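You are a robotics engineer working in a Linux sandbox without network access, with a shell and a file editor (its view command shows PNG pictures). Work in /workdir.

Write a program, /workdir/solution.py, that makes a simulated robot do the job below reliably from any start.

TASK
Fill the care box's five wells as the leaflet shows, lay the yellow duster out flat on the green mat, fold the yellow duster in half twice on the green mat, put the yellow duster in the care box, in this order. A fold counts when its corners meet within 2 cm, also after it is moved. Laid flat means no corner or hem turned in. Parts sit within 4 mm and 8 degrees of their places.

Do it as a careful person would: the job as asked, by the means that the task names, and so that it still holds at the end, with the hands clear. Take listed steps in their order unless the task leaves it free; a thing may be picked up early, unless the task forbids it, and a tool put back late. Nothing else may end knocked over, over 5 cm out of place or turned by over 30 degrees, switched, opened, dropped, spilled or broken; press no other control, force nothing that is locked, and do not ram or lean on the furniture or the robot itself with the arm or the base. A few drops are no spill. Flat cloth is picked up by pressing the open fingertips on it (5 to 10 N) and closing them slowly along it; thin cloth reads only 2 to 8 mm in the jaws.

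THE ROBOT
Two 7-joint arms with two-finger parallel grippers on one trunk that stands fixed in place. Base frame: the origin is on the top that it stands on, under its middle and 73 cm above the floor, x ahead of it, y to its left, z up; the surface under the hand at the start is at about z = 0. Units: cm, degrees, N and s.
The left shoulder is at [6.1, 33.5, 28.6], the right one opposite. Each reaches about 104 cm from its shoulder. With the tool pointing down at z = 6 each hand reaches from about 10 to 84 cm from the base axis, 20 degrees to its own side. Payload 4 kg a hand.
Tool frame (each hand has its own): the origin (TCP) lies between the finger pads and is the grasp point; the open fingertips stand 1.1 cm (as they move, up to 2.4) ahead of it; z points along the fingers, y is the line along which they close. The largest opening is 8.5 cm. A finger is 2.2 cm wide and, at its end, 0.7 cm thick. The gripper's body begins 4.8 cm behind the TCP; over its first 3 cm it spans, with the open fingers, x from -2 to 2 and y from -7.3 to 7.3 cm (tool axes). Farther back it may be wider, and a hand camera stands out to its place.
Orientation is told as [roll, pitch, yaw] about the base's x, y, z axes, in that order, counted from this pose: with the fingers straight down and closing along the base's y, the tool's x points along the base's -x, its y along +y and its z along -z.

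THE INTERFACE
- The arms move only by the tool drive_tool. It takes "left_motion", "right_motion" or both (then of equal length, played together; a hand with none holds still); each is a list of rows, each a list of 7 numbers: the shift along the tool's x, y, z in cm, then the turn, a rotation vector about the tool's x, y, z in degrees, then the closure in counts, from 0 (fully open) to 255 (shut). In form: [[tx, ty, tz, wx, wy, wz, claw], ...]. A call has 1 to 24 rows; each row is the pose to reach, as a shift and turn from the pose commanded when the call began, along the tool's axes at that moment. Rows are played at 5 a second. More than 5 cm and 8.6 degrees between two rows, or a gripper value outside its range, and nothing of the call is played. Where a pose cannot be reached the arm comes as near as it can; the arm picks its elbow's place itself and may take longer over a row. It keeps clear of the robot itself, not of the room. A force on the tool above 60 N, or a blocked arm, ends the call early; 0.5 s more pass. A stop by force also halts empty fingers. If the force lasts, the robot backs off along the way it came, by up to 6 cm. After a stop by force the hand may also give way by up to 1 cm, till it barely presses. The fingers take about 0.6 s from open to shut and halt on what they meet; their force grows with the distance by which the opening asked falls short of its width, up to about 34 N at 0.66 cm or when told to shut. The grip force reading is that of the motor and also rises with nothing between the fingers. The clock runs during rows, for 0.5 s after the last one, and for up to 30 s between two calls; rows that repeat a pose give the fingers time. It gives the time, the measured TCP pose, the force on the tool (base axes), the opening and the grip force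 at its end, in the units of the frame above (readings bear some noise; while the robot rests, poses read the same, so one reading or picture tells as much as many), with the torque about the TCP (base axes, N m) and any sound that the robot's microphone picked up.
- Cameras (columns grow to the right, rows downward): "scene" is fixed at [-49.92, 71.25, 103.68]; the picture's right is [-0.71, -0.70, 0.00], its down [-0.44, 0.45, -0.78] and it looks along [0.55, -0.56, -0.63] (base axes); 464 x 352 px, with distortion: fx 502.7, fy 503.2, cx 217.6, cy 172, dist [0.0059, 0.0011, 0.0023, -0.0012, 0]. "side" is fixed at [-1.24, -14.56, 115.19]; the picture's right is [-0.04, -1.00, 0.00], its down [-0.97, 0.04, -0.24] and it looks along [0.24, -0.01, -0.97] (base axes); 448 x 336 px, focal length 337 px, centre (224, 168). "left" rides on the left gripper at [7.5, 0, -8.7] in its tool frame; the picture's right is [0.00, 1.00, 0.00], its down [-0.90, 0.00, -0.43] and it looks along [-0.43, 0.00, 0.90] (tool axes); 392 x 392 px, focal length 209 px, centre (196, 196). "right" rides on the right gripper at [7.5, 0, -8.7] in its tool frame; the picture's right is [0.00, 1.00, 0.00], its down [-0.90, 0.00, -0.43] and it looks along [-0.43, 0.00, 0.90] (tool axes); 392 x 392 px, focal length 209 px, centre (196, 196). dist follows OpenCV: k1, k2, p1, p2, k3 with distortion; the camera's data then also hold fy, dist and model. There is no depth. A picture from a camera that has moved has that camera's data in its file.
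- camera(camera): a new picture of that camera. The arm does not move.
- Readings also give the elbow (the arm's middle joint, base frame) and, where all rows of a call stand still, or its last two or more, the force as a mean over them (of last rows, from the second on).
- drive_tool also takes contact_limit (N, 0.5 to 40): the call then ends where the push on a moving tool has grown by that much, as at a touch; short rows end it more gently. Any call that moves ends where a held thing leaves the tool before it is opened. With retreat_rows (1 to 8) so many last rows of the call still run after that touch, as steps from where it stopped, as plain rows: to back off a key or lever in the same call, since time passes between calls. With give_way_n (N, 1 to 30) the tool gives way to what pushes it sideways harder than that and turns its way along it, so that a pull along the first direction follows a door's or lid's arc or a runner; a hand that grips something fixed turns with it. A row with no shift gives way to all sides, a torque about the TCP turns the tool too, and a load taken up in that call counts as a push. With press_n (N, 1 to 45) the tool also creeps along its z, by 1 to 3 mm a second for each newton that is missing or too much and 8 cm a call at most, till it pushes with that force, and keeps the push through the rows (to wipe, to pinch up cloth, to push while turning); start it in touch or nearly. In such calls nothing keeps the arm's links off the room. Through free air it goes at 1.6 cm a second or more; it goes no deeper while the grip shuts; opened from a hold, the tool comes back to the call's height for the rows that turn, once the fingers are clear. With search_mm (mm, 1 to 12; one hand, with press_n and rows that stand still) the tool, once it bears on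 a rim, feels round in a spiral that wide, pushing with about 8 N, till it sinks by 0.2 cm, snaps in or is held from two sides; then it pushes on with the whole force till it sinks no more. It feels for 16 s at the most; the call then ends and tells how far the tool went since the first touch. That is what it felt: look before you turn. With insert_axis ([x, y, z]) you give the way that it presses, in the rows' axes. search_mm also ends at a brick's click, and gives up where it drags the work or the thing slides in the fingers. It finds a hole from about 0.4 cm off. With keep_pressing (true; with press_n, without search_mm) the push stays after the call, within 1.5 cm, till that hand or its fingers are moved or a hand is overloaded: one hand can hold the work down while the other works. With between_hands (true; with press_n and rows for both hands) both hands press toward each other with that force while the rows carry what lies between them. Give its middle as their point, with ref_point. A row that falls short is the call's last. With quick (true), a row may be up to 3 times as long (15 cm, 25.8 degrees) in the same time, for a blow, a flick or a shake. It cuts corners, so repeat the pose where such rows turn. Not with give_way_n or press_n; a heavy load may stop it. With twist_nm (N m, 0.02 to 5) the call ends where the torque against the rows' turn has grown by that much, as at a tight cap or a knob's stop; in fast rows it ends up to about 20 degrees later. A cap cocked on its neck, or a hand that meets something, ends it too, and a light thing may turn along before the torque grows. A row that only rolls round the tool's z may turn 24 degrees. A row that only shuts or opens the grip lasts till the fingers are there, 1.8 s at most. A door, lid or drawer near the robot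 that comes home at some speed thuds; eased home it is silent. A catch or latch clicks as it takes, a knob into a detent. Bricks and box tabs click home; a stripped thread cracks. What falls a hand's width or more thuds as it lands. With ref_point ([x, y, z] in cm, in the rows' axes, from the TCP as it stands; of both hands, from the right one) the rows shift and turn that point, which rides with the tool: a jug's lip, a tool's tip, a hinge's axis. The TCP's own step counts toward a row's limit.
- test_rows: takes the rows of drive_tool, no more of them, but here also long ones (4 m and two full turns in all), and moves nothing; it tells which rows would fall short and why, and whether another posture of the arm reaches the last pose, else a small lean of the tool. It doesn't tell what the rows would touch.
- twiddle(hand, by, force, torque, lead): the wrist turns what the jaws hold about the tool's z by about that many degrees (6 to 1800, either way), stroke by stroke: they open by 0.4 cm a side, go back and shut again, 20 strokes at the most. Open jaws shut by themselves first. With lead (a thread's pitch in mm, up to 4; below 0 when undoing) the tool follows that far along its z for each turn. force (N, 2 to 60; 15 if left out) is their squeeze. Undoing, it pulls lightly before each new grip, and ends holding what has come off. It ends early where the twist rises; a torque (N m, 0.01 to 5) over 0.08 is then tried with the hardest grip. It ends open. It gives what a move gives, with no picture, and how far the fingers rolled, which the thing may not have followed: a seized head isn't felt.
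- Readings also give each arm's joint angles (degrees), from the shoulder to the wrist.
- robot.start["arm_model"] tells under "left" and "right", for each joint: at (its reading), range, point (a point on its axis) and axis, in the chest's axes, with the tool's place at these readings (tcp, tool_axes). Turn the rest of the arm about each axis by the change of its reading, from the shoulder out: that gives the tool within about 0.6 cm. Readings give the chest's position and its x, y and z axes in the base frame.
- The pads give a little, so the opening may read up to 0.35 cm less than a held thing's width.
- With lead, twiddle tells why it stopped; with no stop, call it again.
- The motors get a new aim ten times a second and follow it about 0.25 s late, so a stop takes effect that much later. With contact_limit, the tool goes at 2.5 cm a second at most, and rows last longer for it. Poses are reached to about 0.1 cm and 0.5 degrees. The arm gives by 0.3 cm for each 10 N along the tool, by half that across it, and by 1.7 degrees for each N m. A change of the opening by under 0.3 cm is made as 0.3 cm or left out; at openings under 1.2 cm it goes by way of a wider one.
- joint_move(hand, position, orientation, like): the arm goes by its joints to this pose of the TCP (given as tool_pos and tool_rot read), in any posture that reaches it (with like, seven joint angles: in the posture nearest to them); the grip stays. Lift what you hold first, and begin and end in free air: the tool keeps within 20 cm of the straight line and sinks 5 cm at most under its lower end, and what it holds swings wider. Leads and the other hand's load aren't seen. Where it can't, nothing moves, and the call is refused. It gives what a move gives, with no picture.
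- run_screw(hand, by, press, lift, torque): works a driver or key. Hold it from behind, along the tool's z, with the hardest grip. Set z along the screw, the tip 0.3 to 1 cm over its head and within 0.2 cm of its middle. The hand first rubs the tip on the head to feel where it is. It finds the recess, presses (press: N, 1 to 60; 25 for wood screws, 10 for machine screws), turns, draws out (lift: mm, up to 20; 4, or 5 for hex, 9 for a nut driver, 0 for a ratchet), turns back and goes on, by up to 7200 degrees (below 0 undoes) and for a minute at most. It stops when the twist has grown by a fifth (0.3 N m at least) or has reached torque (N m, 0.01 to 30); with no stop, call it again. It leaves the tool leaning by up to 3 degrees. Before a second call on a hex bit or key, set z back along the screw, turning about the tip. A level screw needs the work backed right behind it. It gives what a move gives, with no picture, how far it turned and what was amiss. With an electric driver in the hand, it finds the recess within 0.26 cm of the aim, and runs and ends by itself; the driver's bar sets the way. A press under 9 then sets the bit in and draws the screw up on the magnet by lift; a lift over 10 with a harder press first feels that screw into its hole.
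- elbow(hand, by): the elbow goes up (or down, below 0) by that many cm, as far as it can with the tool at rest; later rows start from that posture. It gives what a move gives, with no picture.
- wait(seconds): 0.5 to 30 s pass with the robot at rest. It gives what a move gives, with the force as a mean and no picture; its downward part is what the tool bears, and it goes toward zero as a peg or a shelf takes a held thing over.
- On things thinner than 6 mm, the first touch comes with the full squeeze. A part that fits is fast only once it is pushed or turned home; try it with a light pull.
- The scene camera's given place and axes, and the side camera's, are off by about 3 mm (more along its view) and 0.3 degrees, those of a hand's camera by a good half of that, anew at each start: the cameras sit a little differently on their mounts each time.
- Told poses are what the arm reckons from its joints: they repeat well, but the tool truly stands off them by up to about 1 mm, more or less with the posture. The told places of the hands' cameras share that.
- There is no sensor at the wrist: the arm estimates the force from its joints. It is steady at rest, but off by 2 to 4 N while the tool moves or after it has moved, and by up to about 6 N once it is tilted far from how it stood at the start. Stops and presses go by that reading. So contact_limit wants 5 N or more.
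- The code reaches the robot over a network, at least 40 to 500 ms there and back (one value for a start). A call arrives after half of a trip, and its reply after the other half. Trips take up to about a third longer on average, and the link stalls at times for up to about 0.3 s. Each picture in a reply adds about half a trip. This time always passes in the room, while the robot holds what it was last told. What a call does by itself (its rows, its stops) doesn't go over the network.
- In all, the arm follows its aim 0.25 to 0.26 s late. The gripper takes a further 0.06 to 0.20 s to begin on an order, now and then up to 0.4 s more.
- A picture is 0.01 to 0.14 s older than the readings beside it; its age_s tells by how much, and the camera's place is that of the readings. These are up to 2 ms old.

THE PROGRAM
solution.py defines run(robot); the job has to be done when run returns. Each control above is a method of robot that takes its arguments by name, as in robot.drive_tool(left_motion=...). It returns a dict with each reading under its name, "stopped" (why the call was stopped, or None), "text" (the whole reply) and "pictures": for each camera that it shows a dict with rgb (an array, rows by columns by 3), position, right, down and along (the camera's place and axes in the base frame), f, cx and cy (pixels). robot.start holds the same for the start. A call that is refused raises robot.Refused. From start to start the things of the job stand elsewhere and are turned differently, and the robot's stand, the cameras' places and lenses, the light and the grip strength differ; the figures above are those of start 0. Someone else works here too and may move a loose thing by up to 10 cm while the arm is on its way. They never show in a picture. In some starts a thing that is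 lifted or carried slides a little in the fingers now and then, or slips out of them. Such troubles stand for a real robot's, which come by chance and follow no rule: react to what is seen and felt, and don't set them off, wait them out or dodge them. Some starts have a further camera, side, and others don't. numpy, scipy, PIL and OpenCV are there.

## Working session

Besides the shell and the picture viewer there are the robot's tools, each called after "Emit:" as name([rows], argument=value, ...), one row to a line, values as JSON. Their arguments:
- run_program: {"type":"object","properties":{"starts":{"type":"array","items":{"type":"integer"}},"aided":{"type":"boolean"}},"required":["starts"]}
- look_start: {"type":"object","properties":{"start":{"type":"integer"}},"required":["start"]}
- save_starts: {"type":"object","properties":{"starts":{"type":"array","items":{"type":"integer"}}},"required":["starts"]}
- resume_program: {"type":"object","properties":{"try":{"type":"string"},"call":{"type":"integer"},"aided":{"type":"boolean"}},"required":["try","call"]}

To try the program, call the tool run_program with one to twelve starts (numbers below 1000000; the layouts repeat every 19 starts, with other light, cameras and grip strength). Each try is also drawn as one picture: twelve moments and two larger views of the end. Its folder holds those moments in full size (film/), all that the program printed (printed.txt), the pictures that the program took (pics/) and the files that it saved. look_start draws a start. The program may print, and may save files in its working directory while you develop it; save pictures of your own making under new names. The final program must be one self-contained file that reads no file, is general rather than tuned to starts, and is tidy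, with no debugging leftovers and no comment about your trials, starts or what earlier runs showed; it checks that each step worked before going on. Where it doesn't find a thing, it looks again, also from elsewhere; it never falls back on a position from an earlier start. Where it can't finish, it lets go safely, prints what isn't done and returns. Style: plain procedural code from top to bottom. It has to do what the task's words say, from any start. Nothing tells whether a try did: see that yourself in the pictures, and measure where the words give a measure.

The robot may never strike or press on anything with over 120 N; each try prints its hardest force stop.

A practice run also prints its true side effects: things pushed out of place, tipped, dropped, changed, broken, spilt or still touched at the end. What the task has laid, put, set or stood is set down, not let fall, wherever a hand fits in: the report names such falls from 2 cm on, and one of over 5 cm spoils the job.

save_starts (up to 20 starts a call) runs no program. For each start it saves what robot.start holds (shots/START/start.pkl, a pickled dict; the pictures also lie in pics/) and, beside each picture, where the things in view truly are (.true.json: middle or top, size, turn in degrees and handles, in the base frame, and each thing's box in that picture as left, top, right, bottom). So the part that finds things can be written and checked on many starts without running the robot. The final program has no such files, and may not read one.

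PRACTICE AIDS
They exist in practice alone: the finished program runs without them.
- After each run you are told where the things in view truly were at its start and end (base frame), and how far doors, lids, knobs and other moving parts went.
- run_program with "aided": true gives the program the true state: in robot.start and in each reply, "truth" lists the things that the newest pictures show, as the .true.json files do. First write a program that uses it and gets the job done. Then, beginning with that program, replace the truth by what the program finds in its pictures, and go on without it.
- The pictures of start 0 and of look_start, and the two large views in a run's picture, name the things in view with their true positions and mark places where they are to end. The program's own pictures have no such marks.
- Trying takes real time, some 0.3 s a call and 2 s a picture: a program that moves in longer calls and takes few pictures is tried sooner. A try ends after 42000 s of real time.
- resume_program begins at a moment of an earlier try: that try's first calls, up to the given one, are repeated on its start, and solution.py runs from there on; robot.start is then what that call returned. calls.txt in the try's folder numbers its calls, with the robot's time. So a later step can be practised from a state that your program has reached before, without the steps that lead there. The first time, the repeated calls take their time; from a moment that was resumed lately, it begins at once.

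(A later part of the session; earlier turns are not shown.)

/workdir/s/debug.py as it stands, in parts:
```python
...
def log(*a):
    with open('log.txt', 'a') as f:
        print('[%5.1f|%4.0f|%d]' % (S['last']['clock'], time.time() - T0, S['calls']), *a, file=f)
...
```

```bash
cd /workdir; cat > dev/t45.py <<'EOF'
import sys,glob,re,ast,numpy as np
np.set_printoptions(precision=1,suppress=True,linewidth=220,sign=' ',floatmode='fixed')
for pat in sys.argv[1].split('+'):
  for d in sorted(glob.glob('runs/'+pat+'*'),key=lambda d:int(d.split('start')[1])):
    T=None; n=d.split('start')[1]; tl=''
    for l in open(d+'/log.txt'):
        t0=re.match(r'\[\s*([\d.]+)\|\s*(\d+)\|(\d+)\]',l)
        m=re.search(r'\] (\w+) duster (\[\[.*\]\])',l)
        if m:
            C=np.array(ast.literal_eval(m.group(2))); t=m.group(1)
            if t in('op','smooth'): T=None; flat=C
            elif t=='fold1': T={'fold1':C,'g':[],'flat':flat}
            elif T is not None: T[t]=C
        m=re.search(r'RESULT (flat|fold1)(.*)',l)
        if m: tl+=' %s@%s/%s%s'%(m.group(1),t0.group(2),t0.group(3),m.group(2)[:10])
        if T is None: continue
        m=re.search(r'(GAPS|pinched) (\[.*\])',l)
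        if m: T['g'].append(m.group(2).replace(' ',''))
        m=re.search(r'\] area (.*)',l)
        if m: T['area']=m.group(1)
        m=re.search(r'RESULT (fold2|stow) .*, (\S+)\]',l)
        if m:
            C=T['fold1']; F=T['flat']; near=np.argsort(F[:,0])[:2]; o=np.argsort(-C[:,1]); L,R=o[:2],o[2:]
            o=[int([k for k in L if k in near][0]),int([k for k in L if k not in near][0]),int([k for k in R if k not in near][0]),int([k for k in R if k in near][0])]
            if m.group(1)=='fold2':
                print(n,tl,'fold2@%s/%s'%t0.groups()[1:],o,'=>',m.group(2),' '.join(T['g'])); tl=''
                for t in('fold1','pinch','arch','ridge'):
                    if t in T and len(sys.argv)>2: F=T[t][o]; print('      %-6s L3-L4 %s L2-L1 %s z %s L3 %s L2 %s'%(t,(F[1]-F[0])[:2],(F[2]-F[3])[:2],F[:,2],F[1,:2],F[2,:2]))
                ts=('hang','fold2')
            else: ts=('stow',); print('    stow',m.group(2),T['g'][-1])
            for t in ts:
                if t in T:
                    F=T[t][o]; print('      %-6s y %s x %s z %s'%(t,F[:,1]-F[:,1].mean(),F[:,0]-F[:,0].mean(),F[:,2]),T['area'] if t!='hang' else '')
    if tl: print(n,tl)
EOF
python3 dev/t45.py 051 v
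```

```text
93  flat@1107/85 fold1@1288/98 [0.4, 1.1 fold2@1986/118 [2, 3, 0, 1] => 1.7 [0.51][0.51] [0.51,0.48] [0.51,0.45]
      fold1  L3-L4 [ 0.0  0.3] L2-L1 [ 0.3  0.2] z [ 1.4  0.3  0.3  0.4] L3 [ 36.2  31.0] L2 [36.3 -0.5]
      pinch  L3-L4 [-0.1  0.4] L2-L1 [ 0.1  0.1] z [ 1.4  0.3  0.3  0.4] L3 [ 37.9  31.1] L2 [ 38.0   0.1]
      arch   L3-L4 [-0.1  0.4] L2-L1 [ 0.1  0.1] z [ 1.4  0.3  0.3  0.4] L3 [ 38.4  30.0] L2 [ 38.8   1.4]
      ridge  L3-L4 [-0.1  0.4] L2-L1 [ 0.4 -0.5] z [ 1.5  0.3  0.3  0.3] L3 [ 38.0  28.2] L2 [ 37.9   3.4]
      hang   y [ 3.1  0.7 -1.6 -2.1] x [ 0.8 -0.3 -0.2 -0.4] z [ 4.3  3.2  2.4  3.4] 
      fold2  y [-0.2  0.7  0.3 -0.7] x [-0.2  0.2 -0.1  0.1] z [ 1.8  0.4  0.4  0.3] 263 sides, cuts [16.1 16.2 16.9 15.7] [0.3 0.8 0.5 0.3]
    stow 1.4 [0.51][0.45]
      stow   y [-0.2  0.5  0.1 -0.3] x [-0.1  0.2 -0.1  0.0] z [ 2.3  1.1  1.1  0.9] 263 sides, cuts [16.1 16.1 16.7 15.9] [0.1 0.5 0.5 0.3]
93  flat@3333/196 fold1@3567/210 [0.3, 0.5 fold2@4057/230 [0, 1, 2, 3] => 13.3 [0.7][0.26] [0.26,0.64] [0.26,0.29]
      fold1  L3-L4 [ 0.2 -0.2] L2-L1 [ 0.5 -0.1] z [ 0.4  0.3  0.3  0.3] L3 [ 36.1  30.6] L2 [36.3 -0.6]
      pinch  L3-L4 [ 0.0  0.0] L2-L1 [ 0.3 -0.3] z [ 0.5  0.3  0.3  0.3] L3 [ 38.9  30.1] L2 [38.0 -0.8]
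      arch   L3-L4 [ 0.0  0.1] L2-L1 [ 0.2 -0.3] z [ 0.5  0.3  0.3  0.4] L3 [ 40.2  29.5] L2 [38.9 -0.6]
      ridge  L3-L4 [ 3.1  1.7] L2-L1 [ 0.2 -0.5] z [ 0.3  0.6  0.3  0.4] L3 [ 38.8  27.6] L2 [38.9 -0.6]
      hang   y [ 3.1  3.5 -5.0 -1.6] x [-5.8  8.5  0.1 -2.6] z [ 5.1  0.7  0.6  0.3] 
      fold2  y [-4.7  3.1  0.8  0.7] x [-4.9  5.8 -0.5 -0.4] z [ 0.3  0.8  0.3  1.7] 290 sides, cuts [18.3 17.5 16.9 18.1] [3.6 1.6 1.6 0.8]
94  flat@1358/101 fold1@1593/114 [0.4, 0.8 fold2@2388/144 [2, 3, 0, 1] => 7.0 [0.4][0.35] [0.35,1.09] [0.35,0.4] [0.35,0.4]
      fold1  L3-L4 [ 0.2  0.3] L2-L1 [ 0.7  0.4] z [ 0.4  0.3  0.3  0.3] L3 [ 35.0  31.6] L2 [ 35.6   0.3]
      pinch  L3-L4 [ 0.1  0.3] L2-L1 [-0.1  0.0] z [ 0.4  0.3  0.4  0.6] L3 [ 37.3  30.6] L2 [ 38.3   0.2]
      arch   L3-L4 [ 0.2  0.3] L2-L1 [ 0.0 -1.1] z [ 0.4  0.3  0.5  0.6] L3 [ 38.4  29.6] L2 [ 39.0   0.8]
      ridge  L3-L4 [ 1.5  2.3] L2-L1 [ 1.3 -2.7] z [ 0.3  0.3  0.7  0.5] L3 [ 36.9  26.9] L2 [ 38.2   2.3]
      hang   y [ 2.9  2.8 -0.5 -5.0] x [-1.1 -0.4  0.5  1.0] z [ 7.5  4.9  0.7  4.5] 
      fold2  y [-2.6  0.0  3.6 -1.1] x [-1.5 -0.4  1.8  0.2] z [ 0.3  0.3  0.3  0.3] 266 sides, cuts [16.1 16.3 20.2 15.6] [1.  4.1 0.8 0.9]
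95  flat@1121/82 fold1@1271/95 [0.5, 0.6 fold2@1827/117 [1, 2, 3, 0] => 5.1 [1.03][0.97] [0.97,0.4] [0.97,0.4]
      fold1  L3-L4 [ 0.3  0.5] L2-L1 [ 0.5  0.2] z [ 0.6  0.7  0.3  0.3] L3 [ 36.5  21.4] L2 [ 36.7 -10.5]
      pinch  L3-L4 [ 0.3  0.4] L2-L1 [ 0.2  0.2] z [ 0.6  0.7  0.3  0.4] L3 [ 38.9  21.0] L2 [ 38.8 -10.1]
      arch   L3-L4 [ 0.2  0.6] L2-L1 [ 0.2  0.1] z [ 0.7  0.8  0.3  0.4] L3 [ 39.9  20.3] L2 [39.7 -8.9]
      ridge  L3-L4 [ 0.8  1.4] L2-L1 [ 0.4 -0.3] z [ 0.5  1.0  0.3  0.3] L3 [ 39.1  18.4] L2 [38.6 -6.7]
      hang   y [ 2.8  1.4 -1.9 -2.2] x [-0.1  0.5  0.3 -0.7] z [ 4.1  2.0  2.7  3.4] 
      fold2  y [-0.2  1.5  1.1 -2.5] x [ 0.5  1.1  0.5 -2.0] z [ 0.7  1.1  0.3  0.6] 278 sides, cuts [16.1 18.4 18.1 15.7] [0.7 2.8 1.1 0.6]
95  flat@3875/254 fold1@4034/267 [0.6, 1.7 fold2@4678/287 [3, 0, 1, 2] => 4.2 [0.29][0.29] [0.29,0.4] [0.29,0.4]
      fold1  L3-L4 [-0.4  0.6] L2-L1 [ 0.6  0.0] z [ 2.0  0.5  0.5  0.5] L3 [ 36.7  21.4] L2 [ 36.8 -10.3]
      pinch  L3-L4 [-0.6  1.0] L2-L1 [ 0.2 -0.2] z [ 2.1  0.9  0.8  0.9] L3 [ 39.4  20.6] L2 [ 38.5 -10.4]
      arch   L3-L4 [-0.6  1.0] L2-L1 [ 0.2 -0.2] z [ 2.1  1.0  0.8  0.9] L3 [ 39.8  19.2] L2 [39.0 -9.6]
      ridge  L3-L4 [-0.8  0.2] L2-L1 [ 0.3  0.1] z [ 1.9  0.6  0.5  0.7] L3 [ 37.2  15.0] L2 [37.7 -6.3]
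      hang   y [ 1.2  0.9  0.1 -2.1] x [ 1.0  0.3  0.1 -1.4] z [ 5.9  4.7  1.2  1.7] 
      fold2  y [-2.2 -1.1  1.9  1.3] x [-0.2 -0.4  0.4  0.1] z [ 2.2  1.4  1.7  1.3] 249 sides, cuts [13.5 15.9 19.  16. ] [0.5 1.6 0.8 0.6]
96  flat@1365/96 fold1@1587/109 [0.4, 0.9 fold2@2233/129 [3, 0, 1, 2] => 3.8 [0.77][0.56] [0.56,0.45] [0.56,0.45]
      fold1  L3-L4 [ 0.7  0.6] L2-L1 [ 0.4  0.1] z [ 0.5  0.3  0.3  0.3] L3 [ 36.9  26.3] L2 [36.8 -5.5]
      pinch  L3-L4 [ 0.3  0.6] L2-L1 [ 0.2 -0.1] z [ 0.6  0.3  0.3  0.4] L3 [ 39.4  25.9] L2 [39.1 -5.1]
      arch   L3-L4 [ 0.3  0.7] L2-L1 [ 0.2  0.0] z [ 0.5  0.3  0.3  0.4] L3 [ 40.1  25.0] L2 [39.8 -3.6]
      ridge  L3-L4 [ 1.2  1.7] L2-L1 [ 0.1  0.0] z [ 0.4  0.3  0.3  0.4] L3 [ 38.1  21.8] L2 [37.6 -0.5]
      hang   y [ 0.2  0.6  0.3 -1.0] x [-0.9 -0.7  1.0  0.6] z [ 5.7  3.8  3.2  3.3] 
      fold2  y [-0.9  0.8  1.3 -1.1] x [-0.5 -0.0  1.8 -1.1] z [ 0.4  0.3  0.4  0.3] 260 sides, cuts [15.7 16.6 17.4 15.2] [0.5 1.6 0.7 0.1]
    stow 3.8 [0.17][0.17]
      stow   y [-1.7  1.1  1.5 -1.0] x [-0.2 -0.1  1.6 -1.2] z [ 0.9  0.3  0.4  0.3] 244 sides, cuts [14.4 16.8 17.8 14.3] [0.5 1.9 0.7 0.4]
96  flat@3925/236 fold1@4114/249 [0.3, 0.8
97  flat@1372/105 fold1@1587/118 [0.5, 1.7 fold2@2113/138 [3, 0, 1, 2] => 3.8 [0.37][0.37] [0.37,0.55] [0.37,0.55]
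      fold1  L3-L4 [ 0.1  0.4] L2-L1 [ 0.4  0.3] z [ 1.9  0.3  0.3  0.3] L3 [ 36.4  36.5] L2 [ 36.8   5.2]
      pinch  L3-L4 [ 0.0  0.4] L2-L1 [ 0.3  0.4] z [ 1.9  0.3  0.3  0.4] L3 [ 39.7  35.8] L2 [ 39.7   6.5]
      arch   L3-L4 [ 0.0  0.5] L2-L1 [ 0.3  0.4] z [ 1.9  0.4  0.3  0.4] L3 [ 39.7  34.0] L2 [ 39.9   8.4]
      ridge  L3-L4 [ 0.3  1.2] L2-L1 [ 0.4  0.2] z [ 2.1  0.3  0.3  0.4] L3 [ 37.0  30.1] L2 [ 37.9  11.6]
      hang   y [ 0.8  0.3  0.6 -1.8] x [-1.1 -0.5  0.9  0.6] z [ 7.8  5.6  5.3  4.8] 
      fold2  y [-1.2  0.3  0.7  0.4] x [-1.7 -1.1  1.2  1.6] z [ 1.4  0.3  0.7  0.3] 254 sides, cuts [16.3 15.2 16.3 16.3] [0.2 0.8 0.9 0.3]
    stow 2.1 [0.64][0.37]
      stow   y [-0.6  0.5  0.3 -0.0] x [-0.5 -0.6  1.0  0.0] z [ 2.8  1.4  1.6  0.9] 259 sides, cuts [16.3 16.5 16.4 15.5] [0.6 0.3 0.6 0.4]
97  flat@5544/387 fold1@5684/400 [1.2, 2.8 fold2@6149/420 [3, 0, 1, 2] => 4.0 [0.48][0.44] [0.44,0.39] [0.44,0.39]
      fold1  L3-L4 [-0.1  2.1] L2-L1 [-0.3  1.1] z [ 2.1  0.3  0.3  0.6] L3 [ 36.8  36.1] L2 [ 37.6   4.7]
      pinch  L3-L4 [ 0.2  2.1] L2-L1 [-0.9  1.0] z [ 2.1  0.3  0.3  0.9] L3 [ 40.4  36.2] L2 [ 40.2   5.6]
      arch   L3-L4 [ 0.2  2.1] L2-L1 [-0.8  0.9] z [ 2.1  0.3  0.3  1.0] L3 [ 41.2  35.2] L2 [ 40.6   6.5]
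      ridge  L3-L4 [ 0.6  2.4] L2-L1 [ 1.8 -1.3] z [ 2.0  0.3  0.3  0.3] L3 [ 39.6  32.7] L2 [ 39.8   7.9]
      hang   y [ 2.9  1.1 -0.5 -3.4] x [ 0.3 -0.1 -0.0 -0.1] z [ 6.1  2.5  2.9  3.6] 
      fold2  y [-1.1  1.7  1.1 -1.6] x [ 0.2  0.7  0.7 -1.5] z [ 2.6  0.4  0.6  0.8] 272 sides, cuts [15.8 18.1 17.9 15.1] [0.5 2.3 0.4 0.7]
    stow 4.0 [0.64][0.21]
      stow   y [-1.2  1.7  1.2 -1.6] x [ 0.2  0.7  0.7 -1.5] z [ 2.6  0.6  0.6  0.9] 210 sides, cuts [18.2 17.1 15.2 13.5] [0.2 2.8 0.1 3.6]
98  flat@1221/94 fold1@1430/107 [0.5, 0.5 fold2@1986/127 [2, 1, 0, 3] => 2.1 [0.36][0.36] [0.36,0.4] [0.36,0.4]
      fold1  L3-L4 [ 0.4 -0.2] L2-L1 [ 0.4  0.3] z [ 0.6  0.5  0.3  0.3] L3 [ 36.8  36.8] L2 [ 36.9   5.4]
      pinch  L3-L4 [ 0.2 -0.2] L2-L1 [ 0.1  0.2] z [ 0.7  0.6  0.3  0.4] L3 [ 40.0  36.2] L2 [ 40.3   6.1]
      arch   L3-L4 [ 0.3 -0.1] L2-L1 [ 0.0  0.2] z [ 0.6  0.4  0.3  0.4] L3 [ 40.4  34.7] L2 [ 40.6   7.6]
      ridge  L3-L4 [ 0.3  0.1] L2-L1 [-0.1  0.0] z [ 0.6  0.6  0.3  0.5] L3 [ 37.6  30.9] L2 [ 37.4  11.9]
      hang   y [ 2.7  1.2 -0.9 -2.9] x [-0.7 -0.5 -0.5  1.8] z [ 7.0  5.7  5.0  4.6] 
      fold2  y [ 0.1  0.6  0.5 -1.3] x [-0.0  0.3  0.2 -0.4] z [ 1.3  1.4  0.8  1.0] 263 sides, cuts [16.3 16.4 16.9 15.4] [0.5 0.7 0.3 0.2]
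    stow 1.0 [0.44][0.4]
      stow   y [-0.1  0.3  0.2 -0.6] x [-0.1  0.1  0.1 -0.2] z [ 1.7  1.7  1.3  1.3] 261 sides, cuts [16.1 16.1 16.6 15.7] [0.2 0.4 0.5 0.1]
99  flat@1099/86 fold1@1268/99 [0.4, 0.5 fold2@1840/127 [1, 2, 3, 0] => 4.1 [0.28][0.28] [0.28,0.36] [0.28,0.32]
      fold1  L3-L4 [ 0.2  0.3] L2-L1 [ 0.0 -0.1] z [ 0.6  0.3  0.6  1.0] L3 [ 36.5  46.0] L2 [ 36.4  14.2]
      pinch  L3-L4 [ 0.0  0.3] L2-L1 [-0.2 -0.1] z [ 0.7  0.3  0.7  1.0] L3 [ 38.2  46.2] L2 [ 39.0  14.6]
      arch   L3-L4 [ 0.0  0.3] L2-L1 [-0.2 -0.3] z [ 0.7  0.3  0.7  1.0] L3 [ 39.5  45.8] L2 [ 40.2  15.0]
      ridge  L3-L4 [ 0.5  1.4] L2-L1 [ 1.8 -2.1] z [ 0.7  0.3  0.8  0.9] L3 [ 39.2  44.7] L2 [ 39.7  16.6]
      hang   y [ 2.5 -0.0 -1.5 -1.0] x [ 0.6 -0.2 -0.2 -0.2] z [ 3.0  0.3  0.5  2.3] 
      fold2  y [ 0.1  1.4 -0.2 -1.3] x [-1.7 -1.0  2.4  0.4] z [ 1.5  0.3  1.8  1.0] 250 sides, cuts [15.7 14.5 17.3 15.8] [0.2 0.3 0.9 0.2]
    stow 4.3 [0.68][0.28]
      stow   y [-0.2  1.5 -0.2 -1.1] x [-1.6 -1.2  2.5  0.3] z [ 1.7  0.6  2.0  1.2] 258 sides, cuts [16.3 16.3 17.8 15.5] [1.  1.9 0.6 1.8]
100  flat@3295/284 fold1@3451/297 [0.9, 1.7 fold2@4159/325 [0, 1, 2, 3] => 5.0 [0.32][0.32] [0.32,0.51] [0.32,0.48]
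      fold1  L3-L4 [ 0.4  1.1] L2-L1 [ 0.5  0.3] z [ 2.0  0.8  0.3  1.0] L3 [ 37.1  46.5] L2 [ 37.0  15.0]
      pinch  L3-L4 [ 0.3  1.0] L2-L1 [ 0.0 -0.2] z [ 1.5  0.3  0.3  1.0] L3 [ 39.5  45.7] L2 [ 39.0  15.5]
      arch   L3-L4 [ 0.3  0.9] L2-L1 [ 0.1 -0.2] z [ 1.4  0.3  0.3  0.9] L3 [ 40.5  44.2] L2 [ 39.5  16.8]
      ridge  L3-L4 [ 0.1  0.7] L2-L1 [ 0.7 -1.5] z [ 1.6  0.3  0.3  0.8] L3 [ 38.2  40.5] L2 [ 38.8  18.5]
      hang   y [ 3.2  1.2 -1.2 -3.2] x [-0.8 -0.4  0.8  0.5] z [ 7.3  6.0  1.4  3.7] 
      fold2  y [-1.7 -0.8  2.6 -0.0] x [-0.9 -0.3  1.4 -0.2] z [ 2.0  0.9  0.7  0.3] 260 sides, cuts [15.  16.1 18.6 15.9] [0.1 2.4 0.6 0.3]
101  flat@2141/128 fold1@2419/141 [0.7, 6.6 fold2@3045/161 [1, 2, 3, 0] => 2.8 [0.32][0.32] [0.32,0.48] [0.32,0.44]
      fold1  L3-L4 [ 0.6  0.1] L2-L1 [ 4.7  4.6] z [ 0.6  0.3  0.3  0.3] L3 [ 37.0  26.8] L2 [41.6 -0.2]
      pinch  L3-L4 [ 0.3  0.1] L2-L1 [ 3.7  5.2] z [ 0.7  0.3  0.3  0.3] L3 [ 39.6  26.7] L2 [ 43.3   0.7]
      arch   L3-L4 [ 0.3  0.2] L2-L1 [ 3.7  5.2] z [ 0.7  0.3  0.3  0.3] L3 [ 40.1  25.9] L2 [ 43.9   1.7]
      ridge  L3-L4 [ 1.5  1.9] L2-L1 [ 4.7  4.6] z [ 0.5  0.3  0.3  0.3] L3 [ 38.0  22.6] L2 [ 42.6   5.0]
      hang   y [ 2.6  0.6 -0.5 -2.5] x [-1.3 -1.2  2.9 -0.3] z [ 6.0  3.8  4.4  3.3] 
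      fold2  y [-0.3  1.6 -0.2 -1.1] x [-0.7  0.4  0.8 -0.6] z [ 1.4  0.7  0.9  0.7] 248 sides, cuts [16.2 15.3 16.2 15.6] [0.3 1.1 0.5 0.6]
    stow 3.2 [1.2][1.12]
      stow   y [-1.7  1.1  0.5 -0.1] x [-1.2  0.2  0.6  0.2] z [ 1.8  1.3  0.9  0.9] 257 sides, cuts [15.9 16.6 16.8 15.4] [0.9 1.5 0.1 0.3]
101  flat@4789/304 fold1@5025/317 [0.8, 1.9
102  flat@952/79 fold1@1188/92 [0.3, 1.1 fold2@1737/112 [1, 2, 3, 0] => 6.2 [0.35][0.35] [0.35,0.43] [0.35,0.43]
      fold1  L3-L4 [ 0.2  1.0] L2-L1 [ 0.2 -0.2] z [ 0.6  0.3  0.3  0.4] L3 [ 36.7  26.2] L2 [36.8 -5.5]
      pinch  L3-L4 [ 0.4  1.0] L2-L1 [ 0.0 -0.2] z [ 0.6  0.3  0.3  0.5] L3 [ 39.8  25.7] L2 [39.5 -5.2]
      arch   L3-L4 [ 0.5  0.9] L2-L1 [-0.1 -0.5] z [ 0.6  0.3  0.3  0.5] L3 [ 40.4  24.4] L2 [40.5 -4.0]
      ridge  L3-L4 [ 0.5  1.5] L2-L1 [ 0.5 -1.9] z [ 0.6  0.3  0.3  0.3] L3 [ 37.1  19.8] L2 [39.0 -2.1]
      hang   y [ 1.3  1.4 -1.0 -1.8] x [-0.9 -1.0  0.9  1.1] z [ 6.7  5.0  1.0  3.0] 
      fold2  y [-2.5 -1.0  2.7  0.7] x [-1.8 -1.7  1.5  2.1] z [ 0.4  0.3  0.3  0.4] 255 sides, cuts [15.4 14.5 18.8 17. ] [0.3 3.1 0.8 0.4]
102  flat@3667/232 fold1@3882/245 [0.2, 0.4 fold2@4727/265 [2, 1, 0, 3] => 4.0 [0.68][0.49] [0.49,0.65] [0.49,0.49]
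      fold1  L3-L4 [ 0.2 -0.1] L2-L1 [ 0.4 -0.1] z [ 0.4  0.3  0.3  0.4] L3 [ 37.1  26.3] L2 [36.8 -5.4]
      pinch  L3-L4 [ 0.0  0.1] L2-L1 [ 0.1 -0.2] z [ 0.5  0.3  0.3  0.5] L3 [ 39.5  25.4] L2 [39.6 -5.4]
      arch   L3-L4 [ 0.1  0.1] L2-L1 [ 0.0 -0.2] z [ 0.5  0.3  0.4  0.5] L3 [ 40.1  23.6] L2 [40.0 -4.3]
      ridge  L3-L4 [ 0.1  0.1] L2-L1 [-0.1 -0.1] z [ 0.5  0.3  0.3  0.5] L3 [ 36.7  18.8] L2 [37.4 -0.3]
      hang   y [ 3.4 -0.2 -1.4 -1.8] x [-0.6  0.2 -0.0  0.5] z [ 8.0  6.5  2.7  3.1] 
      fold2  y [-2.0 -1.3  1.9  1.3] x [-0.3 -0.0 -0.0  0.4] z [ 0.9  0.6  0.3  0.3] 280 sides, cuts [16.4 16.5 18.5 16.2] [0.7 1.3 0.5 0. ]
    stow 3.7 [0.65][0.43]
      stow   y [-1.8 -1.5  1.8  1.5] x [-0.5 -0.3  0.4  0.4] z [ 1.4  1.2  1.1  1.0] 288 sides, cuts [17.  16.7 18.6 16.1] [0.5 1.1 0.7 0.1]
103  flat@1264/110 fold1@1471/123 [0.4, 0.6 fold2@2154/143 [3, 0, 1, 2] => 1.3 [0.36][0.36] [0.36,0.43] [0.36,0.43]
      fold1  L3-L4 [ 0.4  0.4] L2-L1 [ 0.4  0.1] z [ 0.4  0.3  0.3  0.4] L3 [ 36.9  36.1] L2 [ 37.3   4.5]
      pinch  L3-L4 [ 0.2  0.4] L2-L1 [ 0.1  0.0] z [ 0.4  0.3  0.3  0.5] L3 [ 39.4  35.6] L2 [ 40.3   5.8]
      arch   L3-L4 [ 0.2  0.4] L2-L1 [ 0.1 -0.1] z [ 0.4  0.3  0.3  0.4] L3 [ 39.8  34.3] L2 [ 40.5   7.5]
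      ridge  L3-L4 [ 0.1  0.4] L2-L1 [ 0.3  0.1] z [ 0.4  0.3  0.3  0.4] L3 [ 37.4  30.3] L2 [ 37.8  11.5]
      hang   y [ 0.6  0.9 -0.8 -0.8] x [ 0.1 -0.9  0.6  0.1] z [ 6.5  6.0  4.6  4.9] 
      fold2  y [-0.1  0.2  0.4 -0.6] x [-0.1 -0.6  0.3  0.4] z [ 0.6  0.3  0.4  0.3] 254 sides, cuts [16.1 15.3 16.5 16. ] [0.3 0.5 0.4 0.4]
    stow 1.4 [0.58][0.22]
      stow   y [-0.4  0.5  0.6 -0.6] x [ 0.1 -0.6  0.3  0.2] z [ 0.7  0.3  0.3  0.3] 196 sides, cuts [11.9 17.2 15.4 12.5] [0.3 2.8 0.1 0.6]
103  flat@5083/329 fold1@5298/342 [2.0, 2.0
104  flat@1132/85 fold1@1358/98 [0.8, 0.9 fold2@2090/126 [3, 0, 1, 2] => 2.3 [0.32][0.32] [0.32,0.4] [0.32,0.4]
      fold1  L3-L4 [ 0.7  0.4] L2-L1 [ 0.6  0.4] z [ 0.7  0.3  0.3  0.6] L3 [ 35.3  41.8] L2 [ 35.3  10.1]
      pinch  L3-L4 [ 0.3  0.5] L2-L1 [ 0.1  0.3] z [ 0.7  0.4  0.4  0.6] L3 [ 38.6  41.6] L2 [ 38.3  11.1]
      arch   L3-L4 [ 0.3  0.5] L2-L1 [ 0.1  0.3] z [ 0.7  0.5  0.4  0.6] L3 [ 39.2  40.4] L2 [ 39.0  12.3]
      ridge  L3-L4 [ 1.3  1.5] L2-L1 [ 2.0 -1.4] z [ 0.7  0.3  0.8  0.7] L3 [ 37.0  37.2] L2 [ 37.4  15.0]
      hang   y [ 1.7  0.7 -1.6 -0.8] x [-0.8  0.0  1.3 -0.6] z [ 5.8  3.4  2.6  4.5] 
      fold2  y [-0.8  1.1  0.8 -1.0] x [-0.9  0.1  0.5  0.5] z [ 1.3  1.0  0.3  0.3] 263 sides, cuts [15.8 15.8 17.8 15.7] [0.1 1.3 0.5 0.3]
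    stow 2.3 [0.2][0.2]
      stow   y [-0.9  1.1  0.8 -1.1] x [-0.9  0.1  0.4  0.4] z [ 1.2  0.8  0.3  0.3] 251 sides, cuts [15.5 15.4 17.1 15.6] [0.1 1.3 0.2 0.5]
104  flat@3782/230 fold1@3994/243 [0.5, 1.4 fold2@4743/263 [1, 0, 3, 2] => 2.0 [0.36][0.36] [0.36,0.4] [0.36,0.4]
      fold1  L3-L4 [ 1.1  0.1] L2-L1 [ 0.4  0.3] z [ 1.2  0.3  0.6  0.7] L3 [ 35.9  41.6] L2 [ 35.4  10.1]
      pinch  L3-L4 [ 0.6  0.0] L2-L1 [ 0.1  0.2] z [ 1.3  0.3  0.6  0.8] L3 [ 38.7  40.9] L2 [ 38.4  11.4]
      arch   L3-L4 [ 0.6  0.0] L2-L1 [ 0.1  0.2] z [ 1.2  0.3  0.6  0.8] L3 [ 38.8  39.4] L2 [ 38.5  13.1]
      ridge  L3-L4 [ 0.5  0.1] L2-L1 [ 0.1  0.0] z [ 0.5  0.3  0.7  0.8] L3 [ 35.8  35.6] L2 [ 35.5  16.8]
      hang   y [ 1.8  1.1 -0.4 -2.6] x [-0.5 -0.6  0.5  0.5] z [ 6.5  5.6  4.8  4.8] 
      fold2  y [-0.4  0.5  0.6 -0.8] x [-0.6  0.3  0.8 -0.5] z [ 1.4  0.5  0.3  0.3] 258 sides, cuts [16.  15.9 16.8 16. ] [0.6 1.  0.7 0.3]
    stow 1.6 [0.88][0.36]
      stow   y [-0.1  0.3  0.3 -0.6] x [ 0.5 -0.0  0.4 -0.8] z [ 1.6  1.2  0.9  0.9] 252 sides, cuts [15.1 16.4 16.9 15.3] [0.4 1.  0.5 0. ]
```

```bash
cd /workdir; ls; wc -l s/*.py; cat s/fold.py
```

```text
__pycache__
bak
dev
mk.sh
mk12.sh
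mk4.sh
mk6.sh
pics
runs
s
s_old
shots
solution.py
start0
v
   569 s/cloth.py
    33 s/debug.py
   134 s/fold.py
    28 s/main.py
   177 s/models.py
   311 s/motion.py
   499 s/parts.py
   109 s/places.py
    90 s/vision.py
    88 s/x1.py
    54 s/x10.py
   120 s/x11.py
   119 s/x12.py
    28 s/x13.py
     7 s/x2.py
     9 s/x3.py
    71 s/x4.py
    56 s/x5.py
    41 s/x6.py
    12 s/x7.py
    30 s/x8.py
    19 s/x9.py
     6 s/xe.py
    21 s/xo.py
  2631 total
# ---------------------------------------------------------------- folding and stowing the duster

def lay_crease(plan, trail):
    """Lifts the pinched duster, so that its halves hang together, and lays it down with that crease leading."""
    du('ridge')  #D
    swing(plan['grips'], plan['lift'], step=3.2, hold=1)
    du('hang')  #D
    lay(plan['grips'], plan['lay'], plan.get('slant', 0))
    du('laid')  #D
    S.update(held=[measured(hand)[0] for hand in HANDS], trail=trail)


def fold_once(outline):
    """Folds the flat duster across. The middle of each side is measured from the hem that was not pinched."""
    far_left, near_left, near_right, far_right = corners(outline)
    sense = -np.sign(way(S['trail'])[0])
    left, right = ((far + near) / 2 + unit(far - near) * (sense * max(0, SIDE - dist(far, near)) / 2 - 0.25)
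                   for far, near in ((far_left, near_left), (far_right, near_right)))
    inward, closing = 2 * unit(right - left), heading(left - right) - 90
    spots = {'left': (on_cloth(left + inward), closing, 5), 'right': (on_cloth(right - inward), closing, 5)}
    reach = max(11, NEAREST + 34 - S['mat'][0][0])
    plan = first_reached((plan for end in (on_mat(reach, -3), on_mat(reach - 0.7, -1.5), on_mat(reach, 1)) for margin in (6, 9)
                          for plan in lay_plans(spots, lay_way(end, 0, 14.6, 28), wrap(-closing), 0.2, margin)), 4.6)
    if plan and take_cloth(plan['poses'], (left + right) / 2, 4.6, 10):
        lay_crease(plan, 180)
        release(HANDS, 5)
    return look_at_duster(on_mat(reach - 6.4, -2), 38, tag='fold1')


def crease_plan(left, right, yaw):
    """The plan by which two hands that face each other fold the strip.

    The hems brush the mat slantwise as they land, away from the open corner, so that this is not run over.
    """
    middle = at(left + right, 0) / 2
    top, *places = (on_mat(*p) for p in ((-1, 14, 14.5), (-1, 13.5, 12.8), (6.5, 5, 9), (7, -7, 2.6), (7, -10.5, 2.4)))
    return dict(cost=0, slant=42, grips={'left': (at(left - middle, 0), yaw), 'right': (at(right - middle, 0), yaw + 180)},
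                lift=[(place, spin, 0.4) for place, spin, _ in lift_keys(middle, top, -yaw)],
                lay=[(place, -yaw, 0.4) for place in places])


def take_ridge(end):
    """Slides the right hand's nearly shut jaws along the ridge to a pose and shuts them. Returns whether they have both layers."""
    p, R = S['aim']['right']
    shares = [0.02, 0.04, 0.06, 0.08, 0.1, 0.12, *np.linspace(0.2, 0.96, 7), 0.98, 1]
    closures = [claw(gap) for gap in [5, 3.8, 2.8, 2] + [1.25] * 10] + [SHUT]
    play({'right': [(p + f * (end[0] - p), R, c) for f, c in zip(shares, closures)]})
    log('GAPS', [reading(h, 'finger_gap') for h in HANDS]); picture('right', 'ridge_r')  #D
    for aside in (0, 1.2, -1.2):
        if reading('right', 'finger_gap') > 0.75:
            play({'right': [(end[0] + f * aside * R[:, 1] + 0.1 * f * UP, R, c) for f, c in ((0, claw(2.5)), (0.5, claw(1.3)), (1, claw(1.25)), (1, SHUT))]})
            log('GAPS', [reading(h, 'finger_gap') for h in HANDS]); picture('right', 'ridge_r')  #D
    return TWO_LAYERS < reading('right', 'finger_gap') < 0.75


def fold_again(outline):
    """Folds the strip in half.

    The left hand pinches the crease and lifts it. That raises both layers in a ridge between the open fingers
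    of the right hand, which follows it to the open side and takes it there by its faces.
    """
    far_left, near_left, near_right, far_right = corners(outline)
    far, near = (far_left + far_right) / 2, (near_left + near_right) / 2
    yaw = heading(far - near)
    back, aside, axes = way(yaw), 0.4 * way(yaw + 90), downward(yaw + 180, -20)
    left, right = at(far - 1.25 * back + aside, 0.5 - shorter(7)), at(near + 3.2 * back + aside, 1.2)
    poses = {'left': at_tips(left, downward(yaw, -9)), 'right': at_tips(right + 4.8 * back, axes)}
    plan = dict(crease_plan(left, right, yaw), poses=poses)
    if reach_down(plan, 7) or repose('right', (poses['right'][0] + [-4, -20, 20], axes)) and reach_down(plan, 7):
        pinch(['left'], 7, 6)
        picture('left', 'ridge_l'); du('pinch')  #D
        if holds_cloth(['left']):
            move({'left': [at_tips(at(left, 5), downward(yaw, -17))], 'right': [poses['right']]}, step=1.5, hold=1)
            du('arch'); picture('right', 'arch')  #D
            if take_ridge(at_tips(right, axes)) and holds_cloth(HANDS):
                lay_crease(plan, 90)
                log('GAPS', [reading(h, 'finger_gap') for h in HANDS]); picture('right', 'laid_r')  #D
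        release(HANDS, 4)
    return look_at_duster(on_mat(4.6, -5, 0.7), 30, 'right', tag='fold2')


def is_folded(outline, depth, width, allowance):
    """Whether an outline is that of layers that lie on each other."""
    sides, cuts = measures(outline)
    return np.abs(sides - [width, depth, width, depth] - 0.5).max() < 0.9 + allowance and cuts.max() < 1.05 + allowance


def trail(outline, places, tag):
    """Takes the packet by the middle of its second crease and trails it through places, which also squares its layers."""
    _, _, near_right, far_right = corners(outline)
    yaw = heading(far_right - near_right)
    place = on_cloth((far_right + near_right) / 2 + 1.1 * way(yaw + 90), 3)
    plan = dict(cost=0, poses={'right': leaning('right', place, yaw, 7 * way(yaw - 90))}, grips={'right': (ORIGIN, yaw)},
                lift=[(at(place, 6), 0, 0)], lay=[(p, S['box'][1] - yaw, 0) for p in places])
    if reach_down(plan, 3.6):
        pinch(['right'], 3.6, 8, {'right': way(yaw + 90)})
        du('taken'); picture('right', 'ridge_s')  #D
        if reading('right', 'finger_gap') > TWO_LAYERS:
            swing(plan['grips'], plan['lift'] + plan['lay'], step=2.5)
            du('carried'); picture('right', 'carried')  #D
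        release(['right'], 5)
    return look_at_duster(at(places[-1] + 6 * way(90), floor_under(places[-1][None])[0] + 0.55), 32, 'right', tag=tag)


def lies_in_box(outline):
    local = (outline - in_box([3.1, 0, 0])) @ turn(UP, S['box'][1])
    return (np.abs(local[:, :2]) < [10.3, 11.9]).all()


def put_duster_away():
    """Spreads, folds and stows the duster. Where a step goes wrong it begins again with the spreading."""
    shape = look_at_duster(on_mat(-8, 33), 46, tag='heap')
    S.update(held=[], trail=90)
    for allowance in (0, 0.1, 0.2, 0.3, 0.4, 0.5):
        S['done'] = 1
        outline = spread(shape)
        log('RESULT flat')  #D
        S['done'] = 2
        shape = fold_once(outline)
        pairs('fold1')  #D
        if not is_folded(shape['outline'], SIDE / 2, SIDE, allowance):
            continue
        shape = fold_again(shape['outline'])
        pairs('fold2')  #D
        for _ in range(3):
            if is_folded(shape['outline'], SIDE / 2, SIDE / 2, allowance + 0.1) and lies_on_mat(shape['outline']):
                S['done'] = 3
                shape = trail(shape['outline'], [in_box([3.1, y, z]) for y, z in ((10, 8), (0, 7), (-4, 4), (-6, 2.4))], 'stow')
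                pairs('stow')  #D
                if is_folded(shape['outline'], SIDE / 2, SIDE / 2, allowance) and lies_in_box(shape['outline']):
                    return
    raise Failed('the duster does not stay folded')
```

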